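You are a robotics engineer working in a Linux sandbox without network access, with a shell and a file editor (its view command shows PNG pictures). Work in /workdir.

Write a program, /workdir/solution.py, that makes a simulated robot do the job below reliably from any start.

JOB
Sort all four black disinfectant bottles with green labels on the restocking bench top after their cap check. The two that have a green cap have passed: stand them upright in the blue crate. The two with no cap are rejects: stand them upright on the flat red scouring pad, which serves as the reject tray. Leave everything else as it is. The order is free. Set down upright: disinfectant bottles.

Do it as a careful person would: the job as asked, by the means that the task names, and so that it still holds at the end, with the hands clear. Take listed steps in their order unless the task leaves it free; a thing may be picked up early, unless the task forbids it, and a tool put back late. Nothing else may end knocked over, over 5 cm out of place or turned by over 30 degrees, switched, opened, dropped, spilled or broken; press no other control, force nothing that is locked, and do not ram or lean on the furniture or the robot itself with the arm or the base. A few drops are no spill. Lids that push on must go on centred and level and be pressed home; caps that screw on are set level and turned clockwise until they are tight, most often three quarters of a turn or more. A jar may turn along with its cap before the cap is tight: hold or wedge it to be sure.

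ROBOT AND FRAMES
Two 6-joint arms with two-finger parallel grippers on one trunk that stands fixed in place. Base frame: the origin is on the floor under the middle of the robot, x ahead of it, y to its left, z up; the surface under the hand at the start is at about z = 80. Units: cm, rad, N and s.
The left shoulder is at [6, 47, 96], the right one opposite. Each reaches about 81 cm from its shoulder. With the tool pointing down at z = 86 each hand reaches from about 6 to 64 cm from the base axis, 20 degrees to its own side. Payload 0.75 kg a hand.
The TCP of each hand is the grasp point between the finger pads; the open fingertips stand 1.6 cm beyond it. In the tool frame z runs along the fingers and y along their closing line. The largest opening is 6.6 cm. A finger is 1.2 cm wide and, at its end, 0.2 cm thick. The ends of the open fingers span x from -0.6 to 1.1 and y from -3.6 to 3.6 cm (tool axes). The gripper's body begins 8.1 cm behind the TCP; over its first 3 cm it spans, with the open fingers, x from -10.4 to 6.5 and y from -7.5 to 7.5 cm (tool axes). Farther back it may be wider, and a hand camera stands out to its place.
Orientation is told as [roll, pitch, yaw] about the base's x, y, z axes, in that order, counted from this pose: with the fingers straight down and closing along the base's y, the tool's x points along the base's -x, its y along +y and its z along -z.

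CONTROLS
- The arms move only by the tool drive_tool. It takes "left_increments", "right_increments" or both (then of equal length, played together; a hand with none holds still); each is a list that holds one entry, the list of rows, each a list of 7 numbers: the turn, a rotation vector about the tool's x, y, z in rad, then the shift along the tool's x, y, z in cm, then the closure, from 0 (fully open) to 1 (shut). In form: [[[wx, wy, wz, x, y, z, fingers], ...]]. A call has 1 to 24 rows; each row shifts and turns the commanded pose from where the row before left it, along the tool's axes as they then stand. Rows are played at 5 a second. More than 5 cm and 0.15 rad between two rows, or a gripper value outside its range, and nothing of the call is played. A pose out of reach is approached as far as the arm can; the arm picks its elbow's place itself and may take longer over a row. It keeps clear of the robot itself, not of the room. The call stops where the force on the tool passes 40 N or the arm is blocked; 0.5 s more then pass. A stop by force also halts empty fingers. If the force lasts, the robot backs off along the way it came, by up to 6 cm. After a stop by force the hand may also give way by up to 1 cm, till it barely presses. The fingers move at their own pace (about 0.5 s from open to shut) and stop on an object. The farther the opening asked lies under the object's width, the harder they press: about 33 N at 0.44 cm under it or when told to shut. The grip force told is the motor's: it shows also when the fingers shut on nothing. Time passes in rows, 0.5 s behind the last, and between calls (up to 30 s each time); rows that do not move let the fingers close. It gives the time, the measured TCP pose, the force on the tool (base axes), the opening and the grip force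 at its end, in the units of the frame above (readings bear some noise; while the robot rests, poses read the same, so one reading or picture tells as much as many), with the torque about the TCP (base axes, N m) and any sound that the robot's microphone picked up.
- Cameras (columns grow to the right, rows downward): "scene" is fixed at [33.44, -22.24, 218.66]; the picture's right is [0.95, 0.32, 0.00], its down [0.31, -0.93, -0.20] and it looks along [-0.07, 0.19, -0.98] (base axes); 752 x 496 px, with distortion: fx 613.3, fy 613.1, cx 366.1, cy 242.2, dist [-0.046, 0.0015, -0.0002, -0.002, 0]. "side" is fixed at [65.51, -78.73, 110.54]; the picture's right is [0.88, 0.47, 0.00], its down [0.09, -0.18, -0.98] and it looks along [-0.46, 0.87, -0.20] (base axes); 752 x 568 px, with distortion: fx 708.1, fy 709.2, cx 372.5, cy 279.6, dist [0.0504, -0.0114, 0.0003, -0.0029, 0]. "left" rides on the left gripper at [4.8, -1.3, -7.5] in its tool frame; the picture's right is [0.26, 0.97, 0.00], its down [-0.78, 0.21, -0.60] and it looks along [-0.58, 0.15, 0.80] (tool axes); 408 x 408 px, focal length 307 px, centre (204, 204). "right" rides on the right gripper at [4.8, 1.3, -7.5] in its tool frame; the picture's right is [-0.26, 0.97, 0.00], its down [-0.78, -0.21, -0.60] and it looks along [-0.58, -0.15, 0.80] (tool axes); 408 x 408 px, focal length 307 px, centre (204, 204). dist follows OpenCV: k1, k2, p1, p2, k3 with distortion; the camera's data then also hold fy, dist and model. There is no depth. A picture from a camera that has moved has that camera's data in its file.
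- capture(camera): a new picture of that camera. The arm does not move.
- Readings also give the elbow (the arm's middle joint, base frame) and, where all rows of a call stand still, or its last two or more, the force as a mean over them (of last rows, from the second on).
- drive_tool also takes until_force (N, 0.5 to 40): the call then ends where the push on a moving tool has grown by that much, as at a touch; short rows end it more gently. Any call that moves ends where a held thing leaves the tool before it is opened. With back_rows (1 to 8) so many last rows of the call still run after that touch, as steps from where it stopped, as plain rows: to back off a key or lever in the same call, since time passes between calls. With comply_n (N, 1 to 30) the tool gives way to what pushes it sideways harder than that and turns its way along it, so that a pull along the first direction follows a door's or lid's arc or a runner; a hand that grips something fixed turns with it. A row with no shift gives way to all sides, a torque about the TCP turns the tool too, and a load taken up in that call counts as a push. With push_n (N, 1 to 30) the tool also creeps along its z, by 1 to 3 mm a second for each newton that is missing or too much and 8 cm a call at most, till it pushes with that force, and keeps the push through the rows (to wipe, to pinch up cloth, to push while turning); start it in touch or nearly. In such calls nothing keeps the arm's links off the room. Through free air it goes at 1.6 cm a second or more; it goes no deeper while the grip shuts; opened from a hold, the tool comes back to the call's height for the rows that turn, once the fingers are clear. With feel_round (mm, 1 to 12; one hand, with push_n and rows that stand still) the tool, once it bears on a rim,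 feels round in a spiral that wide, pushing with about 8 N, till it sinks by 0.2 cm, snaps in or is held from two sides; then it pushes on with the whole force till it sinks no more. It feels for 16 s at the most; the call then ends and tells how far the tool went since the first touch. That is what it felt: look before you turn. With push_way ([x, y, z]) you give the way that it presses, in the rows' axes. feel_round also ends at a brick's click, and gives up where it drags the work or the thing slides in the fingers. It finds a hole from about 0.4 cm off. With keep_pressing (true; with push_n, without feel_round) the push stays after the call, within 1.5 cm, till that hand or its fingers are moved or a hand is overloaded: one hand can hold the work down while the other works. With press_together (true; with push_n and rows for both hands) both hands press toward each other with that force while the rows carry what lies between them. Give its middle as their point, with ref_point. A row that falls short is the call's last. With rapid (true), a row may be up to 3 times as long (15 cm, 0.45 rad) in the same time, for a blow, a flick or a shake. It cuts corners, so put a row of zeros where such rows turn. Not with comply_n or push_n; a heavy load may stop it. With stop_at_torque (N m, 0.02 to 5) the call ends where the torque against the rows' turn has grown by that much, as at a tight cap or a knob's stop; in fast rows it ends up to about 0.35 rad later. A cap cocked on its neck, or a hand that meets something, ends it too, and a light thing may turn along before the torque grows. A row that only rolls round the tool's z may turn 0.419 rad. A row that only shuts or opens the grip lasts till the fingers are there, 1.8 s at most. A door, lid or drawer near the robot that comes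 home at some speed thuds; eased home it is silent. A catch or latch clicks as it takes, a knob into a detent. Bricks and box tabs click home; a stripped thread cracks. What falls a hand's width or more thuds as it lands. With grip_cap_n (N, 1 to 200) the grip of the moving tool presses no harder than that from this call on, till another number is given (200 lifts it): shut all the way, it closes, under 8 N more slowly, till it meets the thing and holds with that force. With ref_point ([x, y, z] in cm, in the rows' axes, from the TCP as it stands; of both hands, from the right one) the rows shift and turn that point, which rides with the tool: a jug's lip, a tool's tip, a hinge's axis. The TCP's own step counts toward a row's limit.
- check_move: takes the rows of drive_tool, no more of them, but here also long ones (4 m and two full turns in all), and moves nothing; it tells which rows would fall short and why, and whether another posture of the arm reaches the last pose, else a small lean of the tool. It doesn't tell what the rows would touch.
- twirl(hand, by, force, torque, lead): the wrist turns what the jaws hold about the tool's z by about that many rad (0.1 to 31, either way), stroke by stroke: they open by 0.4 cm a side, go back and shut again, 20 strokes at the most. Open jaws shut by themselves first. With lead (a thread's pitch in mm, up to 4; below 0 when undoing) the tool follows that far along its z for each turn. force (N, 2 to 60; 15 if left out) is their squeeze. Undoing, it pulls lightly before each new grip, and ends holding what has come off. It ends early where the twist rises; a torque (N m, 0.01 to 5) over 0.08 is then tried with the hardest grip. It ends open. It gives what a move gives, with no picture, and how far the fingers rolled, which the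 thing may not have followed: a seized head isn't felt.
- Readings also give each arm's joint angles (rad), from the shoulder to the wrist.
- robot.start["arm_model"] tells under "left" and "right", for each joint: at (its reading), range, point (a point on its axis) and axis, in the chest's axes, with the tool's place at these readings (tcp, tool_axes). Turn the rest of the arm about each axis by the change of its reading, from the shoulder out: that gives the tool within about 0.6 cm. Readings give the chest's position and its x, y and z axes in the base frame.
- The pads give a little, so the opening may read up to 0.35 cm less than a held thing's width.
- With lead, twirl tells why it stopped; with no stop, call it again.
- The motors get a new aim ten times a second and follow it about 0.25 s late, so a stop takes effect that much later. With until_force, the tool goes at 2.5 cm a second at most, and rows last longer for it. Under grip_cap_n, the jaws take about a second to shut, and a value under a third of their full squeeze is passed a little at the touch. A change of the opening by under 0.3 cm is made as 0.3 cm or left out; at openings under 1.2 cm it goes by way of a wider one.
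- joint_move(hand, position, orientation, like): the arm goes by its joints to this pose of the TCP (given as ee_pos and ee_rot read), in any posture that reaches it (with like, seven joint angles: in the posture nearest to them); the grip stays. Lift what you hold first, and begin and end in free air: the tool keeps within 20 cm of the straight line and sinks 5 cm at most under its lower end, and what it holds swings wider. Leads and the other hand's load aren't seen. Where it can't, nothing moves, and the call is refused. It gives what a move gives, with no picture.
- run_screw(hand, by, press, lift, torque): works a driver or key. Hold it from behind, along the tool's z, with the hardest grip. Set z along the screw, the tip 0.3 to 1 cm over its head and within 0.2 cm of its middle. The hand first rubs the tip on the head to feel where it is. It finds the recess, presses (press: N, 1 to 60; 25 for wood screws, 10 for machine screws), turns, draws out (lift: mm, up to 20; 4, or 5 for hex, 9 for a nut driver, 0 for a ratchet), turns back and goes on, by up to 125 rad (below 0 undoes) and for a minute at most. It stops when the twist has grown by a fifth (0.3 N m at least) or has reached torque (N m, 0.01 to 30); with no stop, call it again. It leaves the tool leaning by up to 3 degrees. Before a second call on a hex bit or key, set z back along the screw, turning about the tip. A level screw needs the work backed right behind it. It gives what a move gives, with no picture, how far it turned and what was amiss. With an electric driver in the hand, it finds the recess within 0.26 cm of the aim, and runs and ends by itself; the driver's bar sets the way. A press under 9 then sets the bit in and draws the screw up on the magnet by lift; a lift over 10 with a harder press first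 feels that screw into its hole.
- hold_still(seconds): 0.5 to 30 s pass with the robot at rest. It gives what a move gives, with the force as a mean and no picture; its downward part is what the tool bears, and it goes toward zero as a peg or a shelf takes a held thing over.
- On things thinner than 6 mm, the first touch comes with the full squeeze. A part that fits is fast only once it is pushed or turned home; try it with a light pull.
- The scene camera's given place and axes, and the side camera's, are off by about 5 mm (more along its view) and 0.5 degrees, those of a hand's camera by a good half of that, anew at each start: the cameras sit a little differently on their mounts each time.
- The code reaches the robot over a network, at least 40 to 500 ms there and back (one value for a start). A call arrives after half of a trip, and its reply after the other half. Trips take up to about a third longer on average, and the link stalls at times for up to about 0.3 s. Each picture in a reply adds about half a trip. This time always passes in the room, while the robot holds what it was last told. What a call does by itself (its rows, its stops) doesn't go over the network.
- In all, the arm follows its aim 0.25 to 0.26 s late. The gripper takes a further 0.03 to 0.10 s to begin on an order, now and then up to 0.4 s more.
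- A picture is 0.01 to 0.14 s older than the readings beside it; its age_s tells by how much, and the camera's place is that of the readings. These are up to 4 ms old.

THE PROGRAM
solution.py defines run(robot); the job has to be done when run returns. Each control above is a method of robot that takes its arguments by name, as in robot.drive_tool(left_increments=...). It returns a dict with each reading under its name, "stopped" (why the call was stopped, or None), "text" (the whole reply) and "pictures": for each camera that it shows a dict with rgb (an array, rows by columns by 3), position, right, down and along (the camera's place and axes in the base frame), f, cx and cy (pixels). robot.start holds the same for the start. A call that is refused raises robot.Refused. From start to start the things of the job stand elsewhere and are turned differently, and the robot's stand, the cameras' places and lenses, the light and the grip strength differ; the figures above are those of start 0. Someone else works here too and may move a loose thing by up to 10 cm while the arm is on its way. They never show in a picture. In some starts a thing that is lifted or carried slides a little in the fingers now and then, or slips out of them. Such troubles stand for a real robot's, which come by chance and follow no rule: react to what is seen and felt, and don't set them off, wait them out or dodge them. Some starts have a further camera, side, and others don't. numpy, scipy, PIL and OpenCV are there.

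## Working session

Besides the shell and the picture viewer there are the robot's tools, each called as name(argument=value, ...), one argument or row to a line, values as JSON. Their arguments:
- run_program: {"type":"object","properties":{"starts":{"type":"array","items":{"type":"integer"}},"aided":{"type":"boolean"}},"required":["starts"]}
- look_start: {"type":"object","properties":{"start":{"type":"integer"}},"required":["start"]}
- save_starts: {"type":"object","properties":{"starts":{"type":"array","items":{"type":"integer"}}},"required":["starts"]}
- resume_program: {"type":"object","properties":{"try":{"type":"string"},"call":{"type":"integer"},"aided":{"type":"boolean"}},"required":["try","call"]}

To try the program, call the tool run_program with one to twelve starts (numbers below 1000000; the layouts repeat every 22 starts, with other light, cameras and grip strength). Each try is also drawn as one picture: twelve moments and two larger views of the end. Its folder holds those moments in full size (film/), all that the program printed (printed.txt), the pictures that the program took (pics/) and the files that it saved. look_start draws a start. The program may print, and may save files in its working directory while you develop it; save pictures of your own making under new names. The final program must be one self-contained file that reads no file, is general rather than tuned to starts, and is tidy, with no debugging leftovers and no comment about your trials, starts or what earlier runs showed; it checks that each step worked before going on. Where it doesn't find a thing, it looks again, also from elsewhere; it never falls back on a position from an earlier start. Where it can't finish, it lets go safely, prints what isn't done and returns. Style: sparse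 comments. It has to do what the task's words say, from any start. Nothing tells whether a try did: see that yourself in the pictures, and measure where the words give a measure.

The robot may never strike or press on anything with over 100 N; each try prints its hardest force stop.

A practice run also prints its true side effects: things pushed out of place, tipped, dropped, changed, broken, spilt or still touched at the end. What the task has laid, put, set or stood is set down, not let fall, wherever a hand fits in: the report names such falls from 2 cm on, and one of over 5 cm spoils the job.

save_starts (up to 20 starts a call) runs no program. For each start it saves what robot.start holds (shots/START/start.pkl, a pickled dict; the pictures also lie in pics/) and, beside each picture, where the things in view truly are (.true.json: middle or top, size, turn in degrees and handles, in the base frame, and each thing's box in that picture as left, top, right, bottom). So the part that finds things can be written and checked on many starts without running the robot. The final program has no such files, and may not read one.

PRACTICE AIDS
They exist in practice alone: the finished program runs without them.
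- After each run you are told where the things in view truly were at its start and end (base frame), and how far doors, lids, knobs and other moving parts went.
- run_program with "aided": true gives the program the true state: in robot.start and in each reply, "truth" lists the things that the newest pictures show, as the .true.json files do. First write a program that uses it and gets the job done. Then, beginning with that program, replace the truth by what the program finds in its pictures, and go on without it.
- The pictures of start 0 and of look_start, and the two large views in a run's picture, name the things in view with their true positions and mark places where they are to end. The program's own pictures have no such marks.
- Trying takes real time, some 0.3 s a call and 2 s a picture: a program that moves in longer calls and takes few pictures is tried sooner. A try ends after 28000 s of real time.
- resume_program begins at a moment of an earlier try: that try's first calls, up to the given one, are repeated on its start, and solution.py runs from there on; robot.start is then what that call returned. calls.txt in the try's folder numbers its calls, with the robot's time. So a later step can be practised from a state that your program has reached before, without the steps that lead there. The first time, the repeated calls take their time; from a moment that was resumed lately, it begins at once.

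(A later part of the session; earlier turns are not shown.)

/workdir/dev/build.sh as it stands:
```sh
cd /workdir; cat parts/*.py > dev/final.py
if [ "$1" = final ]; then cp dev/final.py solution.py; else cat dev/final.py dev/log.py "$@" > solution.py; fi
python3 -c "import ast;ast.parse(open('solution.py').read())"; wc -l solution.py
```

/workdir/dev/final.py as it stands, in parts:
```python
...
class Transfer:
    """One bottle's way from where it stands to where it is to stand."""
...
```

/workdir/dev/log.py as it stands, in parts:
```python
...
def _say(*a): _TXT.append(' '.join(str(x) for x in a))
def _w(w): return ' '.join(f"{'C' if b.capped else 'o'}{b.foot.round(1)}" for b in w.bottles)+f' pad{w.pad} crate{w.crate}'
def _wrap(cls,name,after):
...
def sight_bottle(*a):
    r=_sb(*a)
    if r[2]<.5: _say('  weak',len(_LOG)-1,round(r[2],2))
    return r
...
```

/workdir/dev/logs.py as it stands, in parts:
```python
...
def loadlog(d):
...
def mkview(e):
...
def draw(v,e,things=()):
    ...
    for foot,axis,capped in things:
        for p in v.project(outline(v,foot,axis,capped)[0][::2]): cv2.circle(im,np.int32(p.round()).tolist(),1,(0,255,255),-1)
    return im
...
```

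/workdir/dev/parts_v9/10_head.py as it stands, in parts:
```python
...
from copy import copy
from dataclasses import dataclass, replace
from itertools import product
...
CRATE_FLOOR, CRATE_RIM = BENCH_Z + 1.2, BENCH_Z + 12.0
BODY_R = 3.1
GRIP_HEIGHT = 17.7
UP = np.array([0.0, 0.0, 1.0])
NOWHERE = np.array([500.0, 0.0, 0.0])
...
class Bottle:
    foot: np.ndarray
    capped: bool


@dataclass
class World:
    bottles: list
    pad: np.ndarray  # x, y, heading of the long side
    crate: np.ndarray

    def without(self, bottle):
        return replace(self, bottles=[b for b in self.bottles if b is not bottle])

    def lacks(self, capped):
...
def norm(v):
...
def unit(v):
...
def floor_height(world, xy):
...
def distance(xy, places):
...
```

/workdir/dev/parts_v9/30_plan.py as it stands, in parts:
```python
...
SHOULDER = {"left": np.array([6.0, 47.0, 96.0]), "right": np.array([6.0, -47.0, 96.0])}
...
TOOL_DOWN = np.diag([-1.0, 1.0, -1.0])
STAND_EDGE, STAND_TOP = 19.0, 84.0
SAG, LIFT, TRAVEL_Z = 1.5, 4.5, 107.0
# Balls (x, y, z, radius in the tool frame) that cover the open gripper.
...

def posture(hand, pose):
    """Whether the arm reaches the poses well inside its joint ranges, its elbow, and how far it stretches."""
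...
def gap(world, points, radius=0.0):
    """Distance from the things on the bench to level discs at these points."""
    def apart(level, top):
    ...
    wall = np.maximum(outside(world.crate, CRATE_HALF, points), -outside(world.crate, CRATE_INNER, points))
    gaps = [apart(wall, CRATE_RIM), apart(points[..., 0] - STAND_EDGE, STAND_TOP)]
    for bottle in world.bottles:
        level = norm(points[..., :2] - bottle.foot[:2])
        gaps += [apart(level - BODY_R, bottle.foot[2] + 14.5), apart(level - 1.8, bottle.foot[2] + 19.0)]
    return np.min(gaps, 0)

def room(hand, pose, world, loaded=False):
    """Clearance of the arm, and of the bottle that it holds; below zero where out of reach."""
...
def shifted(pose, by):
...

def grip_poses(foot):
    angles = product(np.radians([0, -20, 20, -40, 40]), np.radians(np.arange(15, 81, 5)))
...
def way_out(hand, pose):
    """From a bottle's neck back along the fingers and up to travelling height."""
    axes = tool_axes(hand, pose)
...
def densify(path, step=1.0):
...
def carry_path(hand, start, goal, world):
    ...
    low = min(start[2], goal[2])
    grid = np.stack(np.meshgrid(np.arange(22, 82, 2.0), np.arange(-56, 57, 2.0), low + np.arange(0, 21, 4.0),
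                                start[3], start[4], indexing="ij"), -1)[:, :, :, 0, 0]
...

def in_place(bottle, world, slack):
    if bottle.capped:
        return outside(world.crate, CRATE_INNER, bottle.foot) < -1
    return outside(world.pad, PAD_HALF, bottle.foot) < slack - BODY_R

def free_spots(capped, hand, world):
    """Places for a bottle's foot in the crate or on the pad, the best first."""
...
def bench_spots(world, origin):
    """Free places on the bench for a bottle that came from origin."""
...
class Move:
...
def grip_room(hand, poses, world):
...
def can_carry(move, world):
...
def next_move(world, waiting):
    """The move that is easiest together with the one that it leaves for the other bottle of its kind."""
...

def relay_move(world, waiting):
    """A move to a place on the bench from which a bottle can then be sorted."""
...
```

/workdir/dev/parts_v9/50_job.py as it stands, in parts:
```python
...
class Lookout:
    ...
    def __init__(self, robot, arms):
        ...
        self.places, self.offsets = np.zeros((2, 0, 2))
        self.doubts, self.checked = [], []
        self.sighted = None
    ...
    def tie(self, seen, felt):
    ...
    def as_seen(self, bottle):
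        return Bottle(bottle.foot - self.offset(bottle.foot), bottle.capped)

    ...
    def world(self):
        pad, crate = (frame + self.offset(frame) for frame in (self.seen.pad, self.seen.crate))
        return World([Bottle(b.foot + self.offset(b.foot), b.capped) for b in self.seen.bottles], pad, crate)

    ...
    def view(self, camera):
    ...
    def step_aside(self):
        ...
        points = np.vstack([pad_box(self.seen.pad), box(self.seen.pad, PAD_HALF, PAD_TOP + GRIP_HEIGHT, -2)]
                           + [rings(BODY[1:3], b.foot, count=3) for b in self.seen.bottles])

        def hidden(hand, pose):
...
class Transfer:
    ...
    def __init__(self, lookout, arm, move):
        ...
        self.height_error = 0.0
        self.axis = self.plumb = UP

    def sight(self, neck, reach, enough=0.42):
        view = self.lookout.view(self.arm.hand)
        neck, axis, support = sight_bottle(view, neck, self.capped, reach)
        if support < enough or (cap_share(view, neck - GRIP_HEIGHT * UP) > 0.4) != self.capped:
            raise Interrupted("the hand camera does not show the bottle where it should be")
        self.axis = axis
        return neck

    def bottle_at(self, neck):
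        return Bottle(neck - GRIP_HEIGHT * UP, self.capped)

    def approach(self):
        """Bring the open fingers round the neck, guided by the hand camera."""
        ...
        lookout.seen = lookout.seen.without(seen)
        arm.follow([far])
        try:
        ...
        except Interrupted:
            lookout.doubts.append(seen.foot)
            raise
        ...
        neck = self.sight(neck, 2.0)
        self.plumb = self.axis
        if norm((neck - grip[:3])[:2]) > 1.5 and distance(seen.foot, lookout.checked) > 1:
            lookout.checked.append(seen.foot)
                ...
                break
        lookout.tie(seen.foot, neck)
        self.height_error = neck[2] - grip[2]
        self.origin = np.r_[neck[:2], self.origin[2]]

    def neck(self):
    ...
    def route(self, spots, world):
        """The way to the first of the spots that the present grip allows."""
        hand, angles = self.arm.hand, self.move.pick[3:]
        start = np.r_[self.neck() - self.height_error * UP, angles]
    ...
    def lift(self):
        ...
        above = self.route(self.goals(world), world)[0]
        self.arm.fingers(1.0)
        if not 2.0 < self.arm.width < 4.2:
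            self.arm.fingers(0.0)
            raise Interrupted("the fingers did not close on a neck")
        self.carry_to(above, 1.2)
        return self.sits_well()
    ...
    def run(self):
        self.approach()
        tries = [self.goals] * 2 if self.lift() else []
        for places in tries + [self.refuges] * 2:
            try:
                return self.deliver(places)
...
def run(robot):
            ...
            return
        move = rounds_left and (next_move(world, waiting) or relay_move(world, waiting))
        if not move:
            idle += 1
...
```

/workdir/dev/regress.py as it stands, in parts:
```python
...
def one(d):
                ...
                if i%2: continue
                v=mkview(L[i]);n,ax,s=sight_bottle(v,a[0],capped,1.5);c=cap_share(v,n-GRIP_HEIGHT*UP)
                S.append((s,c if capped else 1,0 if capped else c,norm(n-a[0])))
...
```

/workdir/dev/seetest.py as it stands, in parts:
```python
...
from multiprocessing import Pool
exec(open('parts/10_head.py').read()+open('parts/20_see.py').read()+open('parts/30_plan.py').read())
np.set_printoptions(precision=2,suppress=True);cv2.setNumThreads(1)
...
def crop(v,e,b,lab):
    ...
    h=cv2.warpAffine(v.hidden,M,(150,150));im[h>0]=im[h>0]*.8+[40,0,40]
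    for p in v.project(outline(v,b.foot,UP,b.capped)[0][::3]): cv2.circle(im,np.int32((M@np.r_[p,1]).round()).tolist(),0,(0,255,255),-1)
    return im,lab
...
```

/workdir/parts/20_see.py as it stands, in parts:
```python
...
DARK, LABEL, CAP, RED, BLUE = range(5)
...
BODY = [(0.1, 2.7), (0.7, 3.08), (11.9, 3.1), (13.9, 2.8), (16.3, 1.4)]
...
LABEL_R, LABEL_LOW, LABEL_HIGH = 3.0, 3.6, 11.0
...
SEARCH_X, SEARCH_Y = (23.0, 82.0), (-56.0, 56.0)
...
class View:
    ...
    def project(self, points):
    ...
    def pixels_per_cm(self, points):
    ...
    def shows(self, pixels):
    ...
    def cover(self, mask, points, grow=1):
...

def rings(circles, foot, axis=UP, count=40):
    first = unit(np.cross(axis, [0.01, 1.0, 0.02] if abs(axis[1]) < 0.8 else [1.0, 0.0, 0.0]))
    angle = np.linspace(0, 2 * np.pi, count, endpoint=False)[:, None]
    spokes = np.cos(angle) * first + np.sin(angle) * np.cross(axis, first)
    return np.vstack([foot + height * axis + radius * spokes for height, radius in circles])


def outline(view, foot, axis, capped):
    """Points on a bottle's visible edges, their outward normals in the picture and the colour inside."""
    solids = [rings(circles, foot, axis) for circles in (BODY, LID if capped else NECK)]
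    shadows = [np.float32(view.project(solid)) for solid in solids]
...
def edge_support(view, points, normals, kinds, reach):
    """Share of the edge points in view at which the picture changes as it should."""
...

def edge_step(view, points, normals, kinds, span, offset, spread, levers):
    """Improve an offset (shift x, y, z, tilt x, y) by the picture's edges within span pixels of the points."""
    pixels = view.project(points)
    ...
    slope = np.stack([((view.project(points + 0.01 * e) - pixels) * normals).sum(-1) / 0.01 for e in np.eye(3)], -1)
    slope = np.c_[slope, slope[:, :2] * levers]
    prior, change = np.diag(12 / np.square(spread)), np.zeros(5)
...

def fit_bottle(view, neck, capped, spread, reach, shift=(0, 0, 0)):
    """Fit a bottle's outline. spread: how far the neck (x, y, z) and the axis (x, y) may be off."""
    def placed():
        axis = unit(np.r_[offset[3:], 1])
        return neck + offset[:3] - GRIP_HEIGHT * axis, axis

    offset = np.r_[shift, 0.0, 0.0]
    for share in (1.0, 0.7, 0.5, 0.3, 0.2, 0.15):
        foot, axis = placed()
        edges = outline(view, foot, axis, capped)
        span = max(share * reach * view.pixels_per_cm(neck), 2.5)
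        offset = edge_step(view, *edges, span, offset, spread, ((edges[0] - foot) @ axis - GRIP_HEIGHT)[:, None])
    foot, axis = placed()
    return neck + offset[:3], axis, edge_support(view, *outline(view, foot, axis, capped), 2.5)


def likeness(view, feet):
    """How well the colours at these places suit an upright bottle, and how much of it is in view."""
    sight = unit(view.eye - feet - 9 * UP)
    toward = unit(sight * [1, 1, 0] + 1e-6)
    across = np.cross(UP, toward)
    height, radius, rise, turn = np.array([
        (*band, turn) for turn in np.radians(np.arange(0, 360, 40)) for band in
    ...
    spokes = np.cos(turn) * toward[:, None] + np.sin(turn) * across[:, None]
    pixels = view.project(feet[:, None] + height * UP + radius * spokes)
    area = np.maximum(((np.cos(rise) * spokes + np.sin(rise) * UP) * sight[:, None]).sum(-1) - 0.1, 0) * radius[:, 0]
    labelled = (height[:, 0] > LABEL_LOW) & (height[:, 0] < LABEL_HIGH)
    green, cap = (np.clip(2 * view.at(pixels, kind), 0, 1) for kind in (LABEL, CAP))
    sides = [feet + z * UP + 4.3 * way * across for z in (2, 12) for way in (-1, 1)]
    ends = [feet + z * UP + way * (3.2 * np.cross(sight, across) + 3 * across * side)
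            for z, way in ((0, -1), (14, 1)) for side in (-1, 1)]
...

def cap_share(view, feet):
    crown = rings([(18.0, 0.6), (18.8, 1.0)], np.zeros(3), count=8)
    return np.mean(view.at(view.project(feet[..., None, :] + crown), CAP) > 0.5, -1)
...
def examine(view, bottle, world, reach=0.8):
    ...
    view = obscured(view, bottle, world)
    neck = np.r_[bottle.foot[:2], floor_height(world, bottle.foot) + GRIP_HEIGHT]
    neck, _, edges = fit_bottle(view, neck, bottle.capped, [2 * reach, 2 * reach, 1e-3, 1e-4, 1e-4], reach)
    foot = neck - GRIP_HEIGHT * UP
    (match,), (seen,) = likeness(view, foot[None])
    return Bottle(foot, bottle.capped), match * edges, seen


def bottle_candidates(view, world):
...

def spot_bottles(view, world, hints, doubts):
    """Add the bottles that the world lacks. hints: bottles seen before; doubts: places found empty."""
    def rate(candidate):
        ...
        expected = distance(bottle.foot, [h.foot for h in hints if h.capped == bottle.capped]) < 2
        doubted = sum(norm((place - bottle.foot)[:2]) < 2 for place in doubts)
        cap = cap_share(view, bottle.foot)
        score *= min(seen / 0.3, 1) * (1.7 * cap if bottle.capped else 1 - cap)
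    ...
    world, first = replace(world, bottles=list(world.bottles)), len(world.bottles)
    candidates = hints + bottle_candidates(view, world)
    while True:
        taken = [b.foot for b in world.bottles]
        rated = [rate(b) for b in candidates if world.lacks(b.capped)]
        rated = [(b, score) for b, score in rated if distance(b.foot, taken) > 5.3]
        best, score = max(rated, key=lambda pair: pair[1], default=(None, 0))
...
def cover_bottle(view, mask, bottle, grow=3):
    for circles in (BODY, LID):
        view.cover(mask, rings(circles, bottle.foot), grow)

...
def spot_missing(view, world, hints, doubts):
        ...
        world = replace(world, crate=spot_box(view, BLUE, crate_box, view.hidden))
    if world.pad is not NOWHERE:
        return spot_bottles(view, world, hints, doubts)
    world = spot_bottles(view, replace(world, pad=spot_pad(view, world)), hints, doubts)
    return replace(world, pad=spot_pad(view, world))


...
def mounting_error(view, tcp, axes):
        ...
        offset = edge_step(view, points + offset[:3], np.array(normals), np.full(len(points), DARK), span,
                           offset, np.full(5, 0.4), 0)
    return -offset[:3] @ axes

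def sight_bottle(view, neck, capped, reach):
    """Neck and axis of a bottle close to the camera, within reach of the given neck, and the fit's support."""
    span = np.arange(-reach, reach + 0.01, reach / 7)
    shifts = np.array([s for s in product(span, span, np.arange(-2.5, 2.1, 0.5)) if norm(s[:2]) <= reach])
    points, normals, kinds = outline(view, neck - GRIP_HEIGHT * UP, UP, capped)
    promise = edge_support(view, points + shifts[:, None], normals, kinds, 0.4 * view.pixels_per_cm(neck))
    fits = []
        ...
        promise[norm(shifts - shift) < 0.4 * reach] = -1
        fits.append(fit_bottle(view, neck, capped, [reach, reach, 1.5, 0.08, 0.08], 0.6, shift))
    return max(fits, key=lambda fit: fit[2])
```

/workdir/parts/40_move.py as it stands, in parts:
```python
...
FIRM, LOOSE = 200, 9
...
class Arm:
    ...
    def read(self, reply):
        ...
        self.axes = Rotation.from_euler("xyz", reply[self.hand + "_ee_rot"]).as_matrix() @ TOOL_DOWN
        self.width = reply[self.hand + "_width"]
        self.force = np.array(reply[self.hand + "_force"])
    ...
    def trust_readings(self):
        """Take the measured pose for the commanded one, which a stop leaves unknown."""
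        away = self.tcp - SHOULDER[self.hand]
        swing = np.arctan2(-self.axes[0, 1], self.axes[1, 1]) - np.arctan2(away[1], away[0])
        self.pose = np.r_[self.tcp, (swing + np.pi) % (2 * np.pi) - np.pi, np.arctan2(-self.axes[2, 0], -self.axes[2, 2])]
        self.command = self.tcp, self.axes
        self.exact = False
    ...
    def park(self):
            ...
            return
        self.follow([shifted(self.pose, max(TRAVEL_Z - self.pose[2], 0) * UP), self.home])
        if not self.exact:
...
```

View /workdir/dev/m1.png

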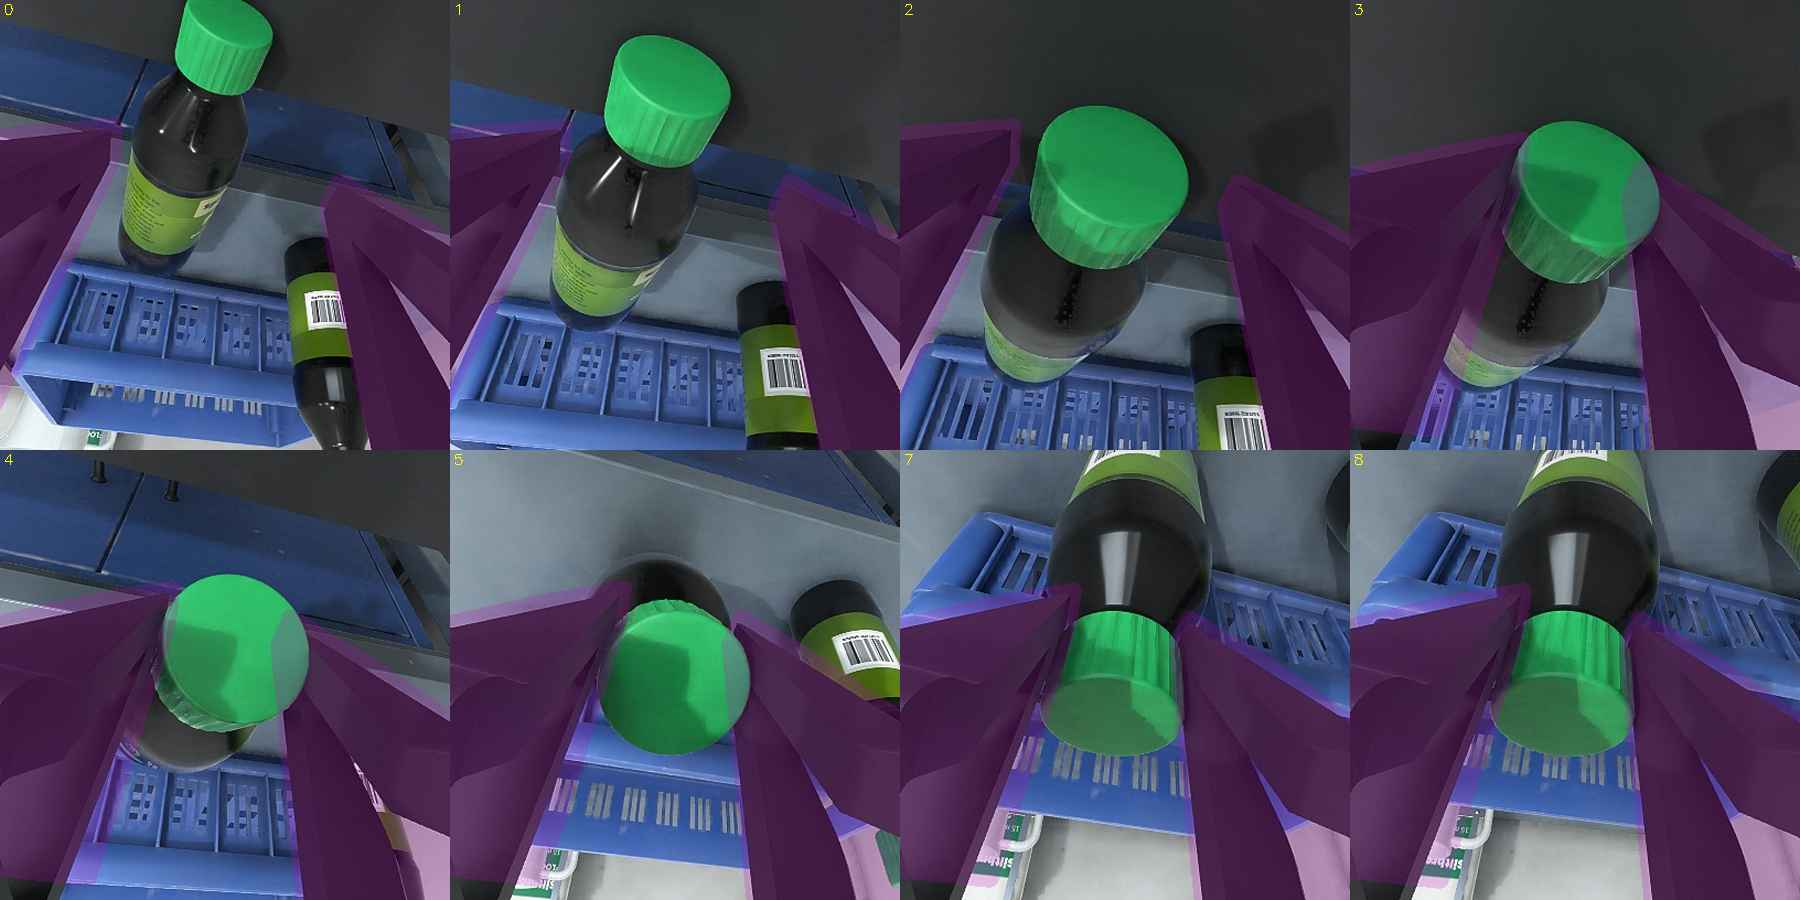

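```bash
cd /workdir && python3 - <<'E'
def edit(p,pairs):
    s=open(p).read()
    for a,b in pairs:
        assert s.count(a)==1,(p,a,s.count(a))
        s=s.replace(a,b)
    open(p,'w').write(s)

edit('parts/10_head.py',[
("from dataclasses import dataclass, replace","from dataclasses import dataclass, field, replace"),
('''    capped: bool

''','''    capped: bool
    axis: np.ndarray = field(default_factory=UP.copy)

    @property
    def neck(self):
        return self.foot + GRIP_HEIGHT * self.axis

    @property
    def lies(self):
        return self.axis[2] < 0.5

'''),
])

edit('parts/20_see.py',[
('''def rings(circles, foot, axis=UP, count=40):
    first = unit(np.cross(axis, [0.01, 1.0, 0.02] if abs(axis[1]) < 0.8 else [1.0, 0.0, 0.0]))
    angle = np.linspace(0, 2 * np.pi, count, endpoint=False)[:, None]
    spokes = np.cos(angle) * first + np.sin(angle) * np.cross(axis, first)
''','''def square_to(axis):
    """Two directions across an axis; across a level one, the second is level too."""
    first = unit(np.cross(axis, [0.0, 1.0, 0.0] if abs(axis[1]) < 0.8 else [1.0, 0.0, 0.0]))
    return np.array([first, np.cross(axis, first)])


def rings(circles, foot, axis=UP, count=40):
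    angle = np.linspace(0, 2 * np.pi, count, endpoint=False)
    spokes = np.c_[np.cos(angle), np.sin(angle)] @ square_to(axis)
'''),
('''def edge_step(view, points, normals, kinds, span, offset, spread, levers):
    """Improve an offset (shift x, y, z, tilt x, y) by the picture's edges within span pixels of the points."""''',
'''def edge_step(view, points, normals, kinds, span, offset, spread, levers=0, axis=UP):
    """Improve an offset (shift x, y, z, two tilts) by the picture's edges within span pixels of the points."""'''),
("slope = np.c_[slope, slope[:, :2] * levers]","slope = np.c_[slope, slope @ square_to(axis).T * levers]"),
('''def fit_bottle(view, neck, capped, spread, reach, shift=(0, 0, 0)):
    """Fit a bottle's outline. spread: how far the neck (x, y, z) and the axis (x, y) may be off."""
    def placed():
        axis = unit(np.r_[offset[3:], 1])
        return neck + offset[:3] - GRIP_HEIGHT * axis, axis

    offset = np.r_[shift, 0.0, 0.0]
    for share in (1.0, 0.7, 0.5, 0.3, 0.2, 0.15):
        foot, axis = placed()
        edges = outline(view, foot, axis, capped)
        span = max(share * reach * view.pixels_per_cm(neck), 2.5)
        offset = edge_step(view, *edges, span, offset, spread, ((edges[0] - foot) @ axis - GRIP_HEIGHT)[:, None])
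    foot, axis = placed()
    return neck + offset[:3], axis, edge_support(view, *outline(view, foot, axis, capped), 2.5)


def likeness(view, feet):
    """How well the colours at these places suit an upright bottle, and how much of it is in view."""
    sight = unit(view.eye - feet - 9 * UP)
    toward = unit(sight * [1, 1, 0] + 1e-6)
    across = np.cross(UP, toward)
''','''def fit_bottle(view, guess, spread, reach, shift=(0, 0, 0)):
    """Fit a bottle's outline. spread: how far the neck (x, y, z) and the axis (two tilts) may be off."""
    def placed():
        axis = unit(guess.axis + offset[3:] @ square_to(guess.axis))
        return Bottle(guess.neck + offset[:3] - GRIP_HEIGHT * axis, guess.capped, axis)

    offset = np.r_[shift, 0.0, 0.0]
    for share in (1.0, 0.7, 0.5, 0.3, 0.2, 0.15):
        bottle = placed()
        edges = outline(view, bottle)
        span = max(share * reach * view.pixels_per_cm(guess.neck), 2.5)
        levers = (edges[0] - bottle.neck) @ bottle.axis[:, None]
        offset = edge_step(view, *edges, span, offset, spread, levers, guess.axis)
    return placed(), edge_support(view, *outline(view, placed()), 2.5)


def likeness(view, feet, axis=UP):
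    """How well the colours suit a bottle with its foot at these places, and how much of it is in view."""
    sight = unit(view.eye - feet - 9 * axis)
    across = unit(np.cross(axis, sight + 1e-6))
    toward = np.cross(across, axis)
'''),
('''def outline(view, foot, axis, capped):
    """Points on a bottle's visible edges, their outward normals in the picture and the colour inside."""
''','''def outline(view, bottle):
    """Points on a bottle's visible edges, their outward normals in the picture and the colour inside."""
    foot, axis, capped = bottle.foot, bottle.axis, bottle.capped
'''),
("feet[:, None] + height * UP + radius","feet[:, None] + height * axis + radius"),
("np.sin(rise) * UP)","np.sin(rise) * axis)"),
("feet + z * UP + 4.3","feet + z * axis + 4.3"),
("feet + z * UP + way","feet + z * axis + way"),
('''def cap_share(view, feet):
    crown = rings([(18.0, 0.6), (18.8, 1.0)], np.zeros(3), count=8)''','''def cap_share(view, feet, axis=UP):
    crown = rings([(18.0, 0.6), (18.6, 1.0)], np.zeros(3), axis, 8)'''),
('''    neck = np.r_[bottle.foot[:2], floor_height(world, bottle.foot) + GRIP_HEIGHT]
    neck, _, edges = fit_bottle(view, neck, bottle.capped, [2 * reach, 2 * reach, 1e-3, 1e-4, 1e-4], reach)
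    foot = neck - GRIP_HEIGHT * UP
    (match,), (seen,) = likeness(view, foot[None])
    return Bottle(foot, bottle.capped), match * edges, seen
''','''    foot = np.r_[bottle.foot[:2], floor_height(world, bottle.foot) + BODY_R * bottle.lies]
    spread = [2 * reach, 2 * reach, 1e-3, 1e-4, 0.2 if bottle.lies else 1e-4]
    bottle, edges = fit_bottle(view, replace(bottle, foot=foot), spread, reach)
    (match,), (seen,) = likeness(view, bottle.foot[None], bottle.axis)
    return bottle, match * edges, seen
'''),
('''def spot_bottles(view, world, hints, doubts):
    """Add the bottles that the world lacks. hints: bottles seen before; doubts: places found empty."""''',
'''def fallen_candidates(view, world):
    explained = view.hidden.copy()
    for bottle in world.bottles:
        cover_bottle(view, explained, bottle)
    green = cv2.blur(np.float32((view.maps[..., LABEL] > 0.4) & (explained == 0)), (15, 15))
    xy = np.stack(np.meshgrid(np.arange(SEARCH_X[0] - 8, SEARCH_X[1]), np.arange(*SEARCH_Y)), -1).reshape(-1, 2)
    labels = np.c_[xy, floor_height(world, xy) + BODY_R]
    labels = labels[map_coordinates(green, view.project(labels).T[::-1], order=0) > 0.2]
    guesses = []
    for heading in np.radians(np.arange(0, 360, 10)) if len(labels) else []:
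        axis = np.array([np.cos(heading), np.sin(heading), 0])
        feet = labels - (LABEL_LOW + LABEL_HIGH) / 2 * axis
        match, seen = likeness(view, feet, axis)
        foot = feet[np.argmax(match * np.minimum(seen / 0.5, 1))]
        guesses.append(Bottle(foot, bool(cap_share(view, foot, axis) > 0.25), axis))
    return [bottle for bottle, score, _ in (examine(view, b, world, 1.5) for b in guesses) if score > 0.35]


def spot_bottles(view, world, hints, doubts, search=bottle_candidates):
    """Add the bottles that the world lacks. hints: bottles seen before; doubts: necks that weren't there."""'''),
('''sum(norm((place - bottle.foot)[:2]) < 2 for place in doubts)
        cap = cap_share(view, bottle.foot)''','''sum(norm(neck - bottle.neck) < 2 for neck in doubts)
        cap = cap_share(view, bottle.foot, bottle.axis)'''),
("candidates = hints + bottle_candidates(view, world)","candidates = hints + search(view, world) if first < 4 else []"),
("view.cover(mask, rings(circles, bottle.foot), grow)","view.cover(mask, rings(circles, bottle.foot, bottle.axis), grow)"),
('''    if world.pad is not NOWHERE:
        return spot_bottles(view, world, hints, doubts)
    world = spot_bottles(view, replace(world, pad=spot_pad(view, world)), hints, doubts)
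    return replace(world, pad=spot_pad(view, world))
''','''    pad_known = world.pad is not NOWHERE
    for search in (bottle_candidates, fallen_candidates):
        world = world if pad_known else replace(world, pad=spot_pad(view, world))
        world = spot_bottles(view, world, hints, doubts, search)
    return world
'''),
("offset, np.full(5, 0.4), 0)","offset, np.full(5, 0.4))"),
('''def sight_bottle(view, neck, capped, reach):
    """Neck and axis of a bottle close to the camera, within reach of the given neck, and the fit's support."""''',
'''def sight_bottle(view, guess, reach):
    """A bottle close to the camera, within reach of the guess, and the fit's support."""'''),
('''outline(view, neck - GRIP_HEIGHT * UP, UP, capped)
    promise = edge_support(view, points + shifts[:, None], normals, kinds, 0.4 * view.pixels_per_cm(neck))''',
'''outline(view, guess)
    promise = edge_support(view, points + shifts[:, None], normals, kinds, 0.4 * view.pixels_per_cm(guess.neck))'''),
('''fit_bottle(view, neck, capped, [reach, reach, 1.5, 0.08, 0.08], 0.6, shift))
    return max(fits, key=lambda fit: fit[2])''','''fit_bottle(view, guess, [reach, reach, 1.5, 0.08, 0.08], 0.6, shift))
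    return max(fits, key=lambda fit: fit[1])'''),
])

edit('parts/30_plan.py',[
("STAND_EDGE, STAND_TOP = 19.0, 84.0\n",""),
('''    gaps = [apart(wall, CRATE_RIM), apart(points[..., 0] - STAND_EDGE, STAND_TOP)]
    for bottle in world.bottles:
        level = norm(points[..., :2] - bottle.foot[:2])
        gaps += [apart(level - BODY_R, bottle.foot[2] + 14.5), apart(level - 1.8, bottle.foot[2] + 19.0)]
''','''    gaps = [apart(wall, CRATE_RIM)]
    for bottle in world.bottles:
        off, axis = (points - bottle.foot)[..., :2], bottle.axis[:2]
        level = norm(off - np.clip(off @ axis, 0, GRIP_HEIGHT)[..., None] * axis)
        tiers = [(BODY_R, BODY_R)] if bottle.lies else [(BODY_R, 14.5), (1.8, 19.0)]
        gaps += [apart(level - width, bottle.foot[2] + height) for width, height in tiers]
'''),
("np.arange(22, 82, 2.0)","np.arange(24, 82, 2.0)"),
('''def grip_poses(foot):''','''def overhead(pose):
    return shifted(pose, max(TRAVEL_Z - pose[2], 0) * UP)


def grip_poses(foot):'''),
('''back along the fingers and up to travelling height."""''','''back along the fingers and up."""'''),
('''def in_place(bottle, world, slack):
''','''def in_place(bottle, world, slack):
    if bottle.lies:
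        return False
'''),
('''def relay_move(world, waiting):''','''def righting_arc(hand, bottle, heading, lean, world):
    """Poses that swing a lying bottle up over its foot, drawing the foot back where it lacks room."""
    level = unit(bottle.axis * [1, 1, 0])
    hinge = np.r_[bottle.foot[:2], floor_height(world, bottle.foot)]
    draw = next((d for d in range(9) if gap(world, hinge + (d - BODY_R) * level, BODY_R) > 1), 9)
    rise = np.linspace(np.arcsin(bottle.axis[2]), np.pi / 2, 7)[:, None]
    necks = (hinge + draw * np.sin(rise) * level + GRIP_HEIGHT * (np.cos(rise) * level + np.sin(rise) * UP)
             + BODY_R * (np.cos(rise) * UP - np.sin(rise) * level))
    return np.c_[necks, swing_for(hand, necks, heading), np.full(len(necks), lean)]


def righting_move(world, vacated):
    """A move that stands a fallen bottle up again. vacated: places where bottles stood before."""
    moves = []
    for bottle, hand, way, lean in product([b for b in world.bottles if b.lies], SHOULDER, (-1, 1),
                                           np.radians([-15, 0, 15, 30, 40])):
        rest = world.without(bottle)
        arc = righting_arc(hand, bottle, np.arctan2(way * bottle.axis[1], way * bottle.axis[0]), lean, rest)
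        away = way_out(hand, arc[0])
        free = room(hand, densify([overhead(away[2]), *away[:0:-1], *arc, shifted(arc[-1], LIFT * UP)]), rest).min()
        if free < 0.7 or np.abs(arc[:, 3]).max() > 2.3:
            continue
        spots = free_spots(bottle.capped, hand, rest) + bench_spots(rest, (vacated or [bottle.foot])[-1])
        puts = np.array([np.r_[spot + GRIP_HEIGHT * UP, arc[-1, 3:]] for spot in spots]).reshape(-1, 5)
        cost = abs(lean - 0.26) + 0.2 * (way + abs(arc[0, 3])) + 0.4 * max(2.5 - free, 0)
        moves += [(Move(hand, bottle, arc[0], put, cost + 0.03 * norm(put - arc[-1])), arc[-1])
                  for put in puts[grip_room(hand, puts, rest) > 1]]
    ranked = sorted(moves, key=lambda pair: pair[0].cost)[:15]
    return next((move for move, upright in ranked if can_carry(replace(move, pick=upright), world)), None)


def relay_move(world, waiting):'''),
('''def posture(hand, pose):''','''def swing_for(hand, place, heading):
    away = place - SHOULDER[hand]
    return (heading - np.arctan2(away[..., 1], away[..., 0]) + np.pi) % (2 * np.pi) - np.pi


def posture(hand, pose):'''),
])

edit('parts/40_move.py',[
('''        away = self.tcp - SHOULDER[self.hand]
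        swing = np.arctan2(-self.axes[0, 1], self.axes[1, 1]) - np.arctan2(away[1], away[0])
        self.pose = np.r_[self.tcp, (swing + np.pi) % (2 * np.pi) - np.pi, np.arctan2(-self.axes[2, 0], -self.axes[2, 2])]
''','''        lean = np.arctan2(-self.axes[2, 0], -self.axes[2, 2])
        self.pose = np.r_[self.tcp, swing_for(self.hand, self.tcp, self.heading), lean]
'''),
('''        self.width = reply''','''        self.heading = np.arctan2(-self.axes[0, 1], self.axes[1, 1])
        self.width = reply'''),
("[shifted(self.pose, max(TRAVEL_Z - self.pose[2], 0) * UP), self.home]","[overhead(self.pose), self.home]"),
])

edit('parts/50_job.py',[
("self.doubts, self.checked = [], []","self.doubts, self.checked, self.vacated = [], [], []"),
("return Bottle(bottle.foot - self.offset(bottle.foot), bottle.capped)","return replace(bottle, foot=bottle.foot - self.offset(bottle.foot))"),
("World([Bottle(b.foot + self.offset(b.foot), b.capped) for","World([replace(b, foot=b.foot + self.offset(b.foot)) for"),
("rings(BODY[1:3], b.foot, count=3)","rings(BODY[1:3], b.foot, b.axis, 3)"),
('''        self.axis = self.plumb = UP
''','''        self.stance = move.bottle.axis
        self.axis = self.plumb = UP
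'''),
('''        neck, axis, support = sight_bottle(view, neck, self.capped, reach)
        if support < enough or (cap_share(view, neck - GRIP_HEIGHT * UP) > 0.4) != self.capped:''',
'''        bottle, support = sight_bottle(view, self.bottle_at(neck), reach)
        if support < enough or (cap_share(view, bottle.foot, bottle.axis) > 0.4) != self.capped:'''),
('''        self.axis = axis
        return neck
''','''        self.axis = bottle.axis
        return bottle.neck
'''),
("return Bottle(neck - GRIP_HEIGHT * UP, self.capped)","return Bottle(neck - GRIP_HEIGHT * self.stance, self.capped, self.stance)"),
("arm.follow([far])","arm.follow([overhead(far), far])"),
("lookout.doubts.append(seen.foot)","lookout.doubts.append(seen.neck)"),
('''        self.plumb = self.axis
        if norm(''','''        self.plumb = self.axis
        if not seen.lies and norm('''),
('''        lookout.tie(seen.foot, neck)
        self.height_error = neck[2] - grip[2]
        self.origin = np.r_[neck[:2], self.origin[2]]
''','''        if not seen.lies:
            lookout.tie(seen.foot, neck)
            self.height_error = neck[2] - grip[2]
            self.origin = np.r_[neck[:2], self.origin[2]]
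            lookout.vacated.append(self.origin)

    def grip(self, squeeze):
        self.arm.fingers(1.0, squeeze)
        if not 2.0 < self.arm.width < 4.2:
            self.arm.fingers(0.0)
            raise Interrupted("the fingers did not close on a neck")

    def swing_up(self):
        """Raise a lying bottle by its neck, held so lightly that it turns between the fingers."""
        arm, lying = self.arm, Bottle(self.neck() - GRIP_HEIGHT * self.axis, self.capped, self.axis)
        arc = righting_arc(arm.hand, lying, arm.heading, arm.pose[4], self.lookout.world())
        self.grip(LOOSE)
        arm.follow(shifted(arc[1:], arm.pose[:3] - self.neck()), 1.5)
        self.stance = self.axis = self.plumb = UP
        self.origin = self.move.put[:3] - GRIP_HEIGHT * UP
'''),
("hand, angles = self.arm.hand, self.move.pick[3:]","hand, angles = self.arm.hand, self.move.put[3:]"),
('''        self.arm.fingers(1.0)
        if not 2.0 < self.arm.width < 4.2:
            self.arm.fingers(0.0)
            raise Interrupted("the fingers did not close on a neck")
        self.carry_to''','''        self.grip(FIRM)
        self.carry_to'''),
('''        self.approach()
''','''        self.approach()
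        if self.move.bottle.lies:
            self.swing_up()
'''),
('''        move = rounds_left and (next_move(world, waiting) or relay_move(world, waiting))
''','''        standing = [b for b in waiting if not b.lies]
        move = rounds_left and (righting_move(world, lookout.vacated) or next_move(world, standing)
                                or relay_move(world, standing))
'''),
])
edit('dev/log.py',[("if r[2]<.5: _say('  weak',len(_LOG)-1,round(r[2],2))","if r[1]<.5: _say('  weak',len(_LOG)-1,round(r[1],2))"),
("{b.foot.round(1)}\"","{b.foot.round(1)}{'LIES'+str(round(np.degrees(np.arctan2(b.axis[1],b.axis[0])))) if b.lies else ''}\"")])
edit('dev/logs.py',[("outline(v,foot,axis,capped)","outline(v,Bottle(foot,capped,axis))")])
edit('dev/seetest.py',[("outline(v,b.foot,UP,b.capped)","outline(v,b)"),("<2.5\n","<2.5 and not b.lies\n")])
edit('dev/regress.py',[("n,ax,s=sight_bottle(v,a[0],capped,1.5);","b,s=sight_bottle(v,Bottle(a[0]-GRIP_HEIGHT*UP,capped),1.5);n=b.neck;")])
E
cat > dev/t1.py <<'E'
import sys;sys.path.insert(0,'dev')
from logs import *
L=loadlog('runs/015_start105')
for i in range(35,48):
    v=mkview(L[i]);t=time.time()
    w=spot_missing(v,World([],NOWHERE,NOWHERE),[],[])
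    print(i,L[i]['cam'],[(b.foot,b.axis,b.capped,examine(v,b,w)[1:]) for b in w.bottles if b.lies],len(w.bottles),round(time.time()-t,1))
    if i==35: t=time.time();m=righting_move(w,[np.array([32.7,3.8,80])]);print(m,time.time()-t);g=m.bottle
L=loadlog('runs/016_start105')
for i in range(4):
    b,s=sight_bottle(mkview(L[i]),g,3.5);print(b.neck,b.axis,s)
E
python3 dev/t1.py
```

```text
35 scene [(array([33.74, 14.59, 83.1 ]), array([-0.99,  0.13,  0.  ]), True, (np.float64(0.7939964629350033), np.float64(1.0)))] 4 2.2
Move(hand='left', bottle=Bottle(foot=array([33.74, 14.59, 83.1 ]), capped=True, axis=array([-0.99,  0.13,  0.  ])), pick=array([16.19, 16.91, 83.1 ,  1.11,  0.26]), put=array([34.  , 16.  , 97.7 ,  0.69,  0.26]), cost=np.float64(0.12475324908730168)) 0.1007375717163086
36 scene [(array([33.74, 14.59, 83.1 ]), array([-0.99,  0.13,  0.  ]), True, (np.float64(0.7938717464670455), np.float64(1.0)))] 4 2.2
37 left [(array([34.03, 13.4 , 83.1 ]), array([-0.99,  0.11, -0.  ]), True, (np.float64(0.678682792703348), np.float64(0.12162857748828798))), (array([19.56, 15.34, 83.1 ]), array([ 0.99, -0.14,  0.  ]), False, (np.float64(0.5524104195609854), np.float64(1.0)))] 4 2.3
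38 scene [(array([33.74, 14.58, 83.1 ]), array([-0.99,  0.13,  0.  ]), True, (np.float64(0.797356619966901), np.float64(1.0)))] 4 2.1
39 right [] 2 0.9
40 scene [(array([33.72, 14.58, 83.1 ]), array([-0.99,  0.13,  0.  ]), True, (np.float64(0.7875642184341802), np.float64(1.0)))] 4 2.2
41 left [] 2 1.9
42 scene [(array([33.74, 14.59, 83.1 ]), array([-0.99,  0.13,  0.  ]), True, (np.float64(0.795271413185703), np.float64(1.0)))] 4 2.0
43 right [(array([34.54, 12.72, 83.1 ]), array([-0.97,  0.24,  0.  ]), False, (np.float64(0.9016380946936208), np.float64(0.8960105380576056)))] 3 2.1
44 scene [(array([33.71, 14.69, 83.1 ]), array([-1. ,  0.1,  0. ]), True, (np.float64(0.7908011099309268), np.float64(1.0)))] 4 2.1
45 left [(array([33.72, 14.29, 83.1 ]), array([-1.  ,  0.07, -0.  ]), False, (np.float64(0.0), np.float64(0.0))), (array([18.94, 16.52, 83.1 ]), array([ 0.99, -0.17, -0.  ]), False, (np.float64(0.5864823859071678), np.float64(0.7979057706990436)))] 3 1.9
46 scene [(array([33.74, 14.59, 83.1 ]), array([-0.99,  0.13,  0.  ]), True, (np.float64(0.7950245791023532), np.float64(1.0)))] 4 2.2
47 right [] 2 1.1
[16.13 15.62 84.46] [-0.98  0.17  0.05] 0.7020943524086312
[15.64 15.71 85.02] [-0.98  0.18  0.08] 0.6109275817871094
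[15.37 15.75 85.29] [-0.98  0.18  0.1 ] 0.5255220430391329
[17.52 16.36 84.15] [-0.99  0.14  0.02] 0.3010068351839795
```

```bash
cd /workdir && cat > dev/ed.py <<'E'
def edit(p,pairs):
    s=open(p).read()
    for a,b in pairs:
        assert s.count(a)==1,(p,a,s.count(a))
        s=s.replace(a,b)
    open(p,'w').write(s)
E
python3 - <<'E'
import sys;sys.path.insert(0,'dev')
from ed import edit
edit('parts/10_head.py',[('''    @property
    def lies''','''    @property
    def waist(self):
        return self.foot + WAIST_HEIGHT * self.axis

    @property
    def lies'''),("GRIP_HEIGHT = 17.7","WAIST_HEIGHT, GRIP_HEIGHT = 7.3, 17.7")])
edit('parts/20_see.py',[("(LABEL_LOW + LABEL_HIGH) / 2 * axis","WAIST_HEIGHT * axis"),
("match * np.minimum(seen / 0.5, 1))]","match * np.minimum(seen / 0.5, 1))]"),
('''    return [bottle for bottle, score, _ in (examine(view, b, world, 1.5) for b in guesses) if score > 0.35]
''','''    fits = [examine(view, guess, world, 1.5) for guess in guesses]
    return [bottle for bottle, score, _ in fits if score > 0.4 and view.shows(view.project(bottle.neck[None]))]
'''),
("taken = [b.foot for b in world.bottles]","taken = [b.waist for b in world.bottles]"),
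("distance(b.foot, taken)","distance(b.waist, taken)")])
E
cat > dev/knock.py <<'E'

_lift=Transfer.lift;_n=[0]
_rng=np.random.default_rng()
def _knock(self):
    arm=self.arm
    if self.move.bottle.lies: _n[0]=-1;return _lift(self)
    _n[0]+=1
    if _n[0]<1 or len(self.lookout.vacated)>8: return _lift(self)
    w=self.lookout.world();y=arm.axes[:,1];h=np.cross(y,UP);opts=[]
    for d,grip in ((y,0),(-y,0),(h,1),(-h,1)):
        line=self.origin+np.arange(3,19)[:,None]*d
        if gap(w,line,BODY_R).min()>0.3 and line[10,0]>34: opts.append((d,grip))
    if not opts: return _lift(self)
    d,grip=opts[int(abs(self.origin[0]*1000))%len(opts)]
    _say('KNOCK',d)
    if grip: arm.fingers(1.0,LOOSE);arm.nudge(9*d-1*UP);arm.fingers(0.0)
    else: arm.nudge(11*d-0.5*UP)
    raise Interrupted('knocked')
Transfer.lift=_knock
_wrap(Transfer,'swing_up',lambda s,r:_say('  swung',s.arm.tcp,s.arm.width,s.arm.force))
E
sh dev/build.sh dev/knock.py; python3 dev/t1.py | cut -c1-200 | head -8; (python3 dev/seetest.py > dev/see.out 2>&1 &)
```

```text
1282 solution.py
35 scene [(array([33.74, 14.59, 83.1 ]), array([-0.99,  0.13,  0.  ]), True, (np.float64(0.7939964629350033), np.float64(1.0)))] 4 2.1
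Move(hand='left', bottle=Bottle(foot=array([33.74, 14.59, 83.1 ]), capped=True, axis=array([-0.99,  0.13,  0.  ])), pick=array([16.19, 16.91, 83.1 ,  1.11,  0.26]), put=array([34.  , 16.  , 97.7 ,  0.
36 scene [(array([33.74, 14.59, 83.1 ]), array([-0.99,  0.13,  0.  ]), True, (np.float64(0.7938717464670455), np.float64(1.0)))] 4 2.2
37 left [(array([19.56, 15.33, 83.1 ]), array([ 0.99, -0.14,  0.  ]), False, (np.float64(0.5525242116432417), np.float64(1.0)))] 3 2.1
38 scene [(array([33.74, 14.58, 83.1 ]), array([-0.99,  0.13,  0.  ]), True, (np.float64(0.797356619966901), np.float64(1.0)))] 4 2.2
39 right [] 2 0.9
40 scene [(array([33.72, 14.58, 83.1 ]), array([-0.99,  0.13,  0.  ]), True, (np.float64(0.7875642184341802), np.float64(1.0)))] 4 2.2
41 left [] 2 1.9
```

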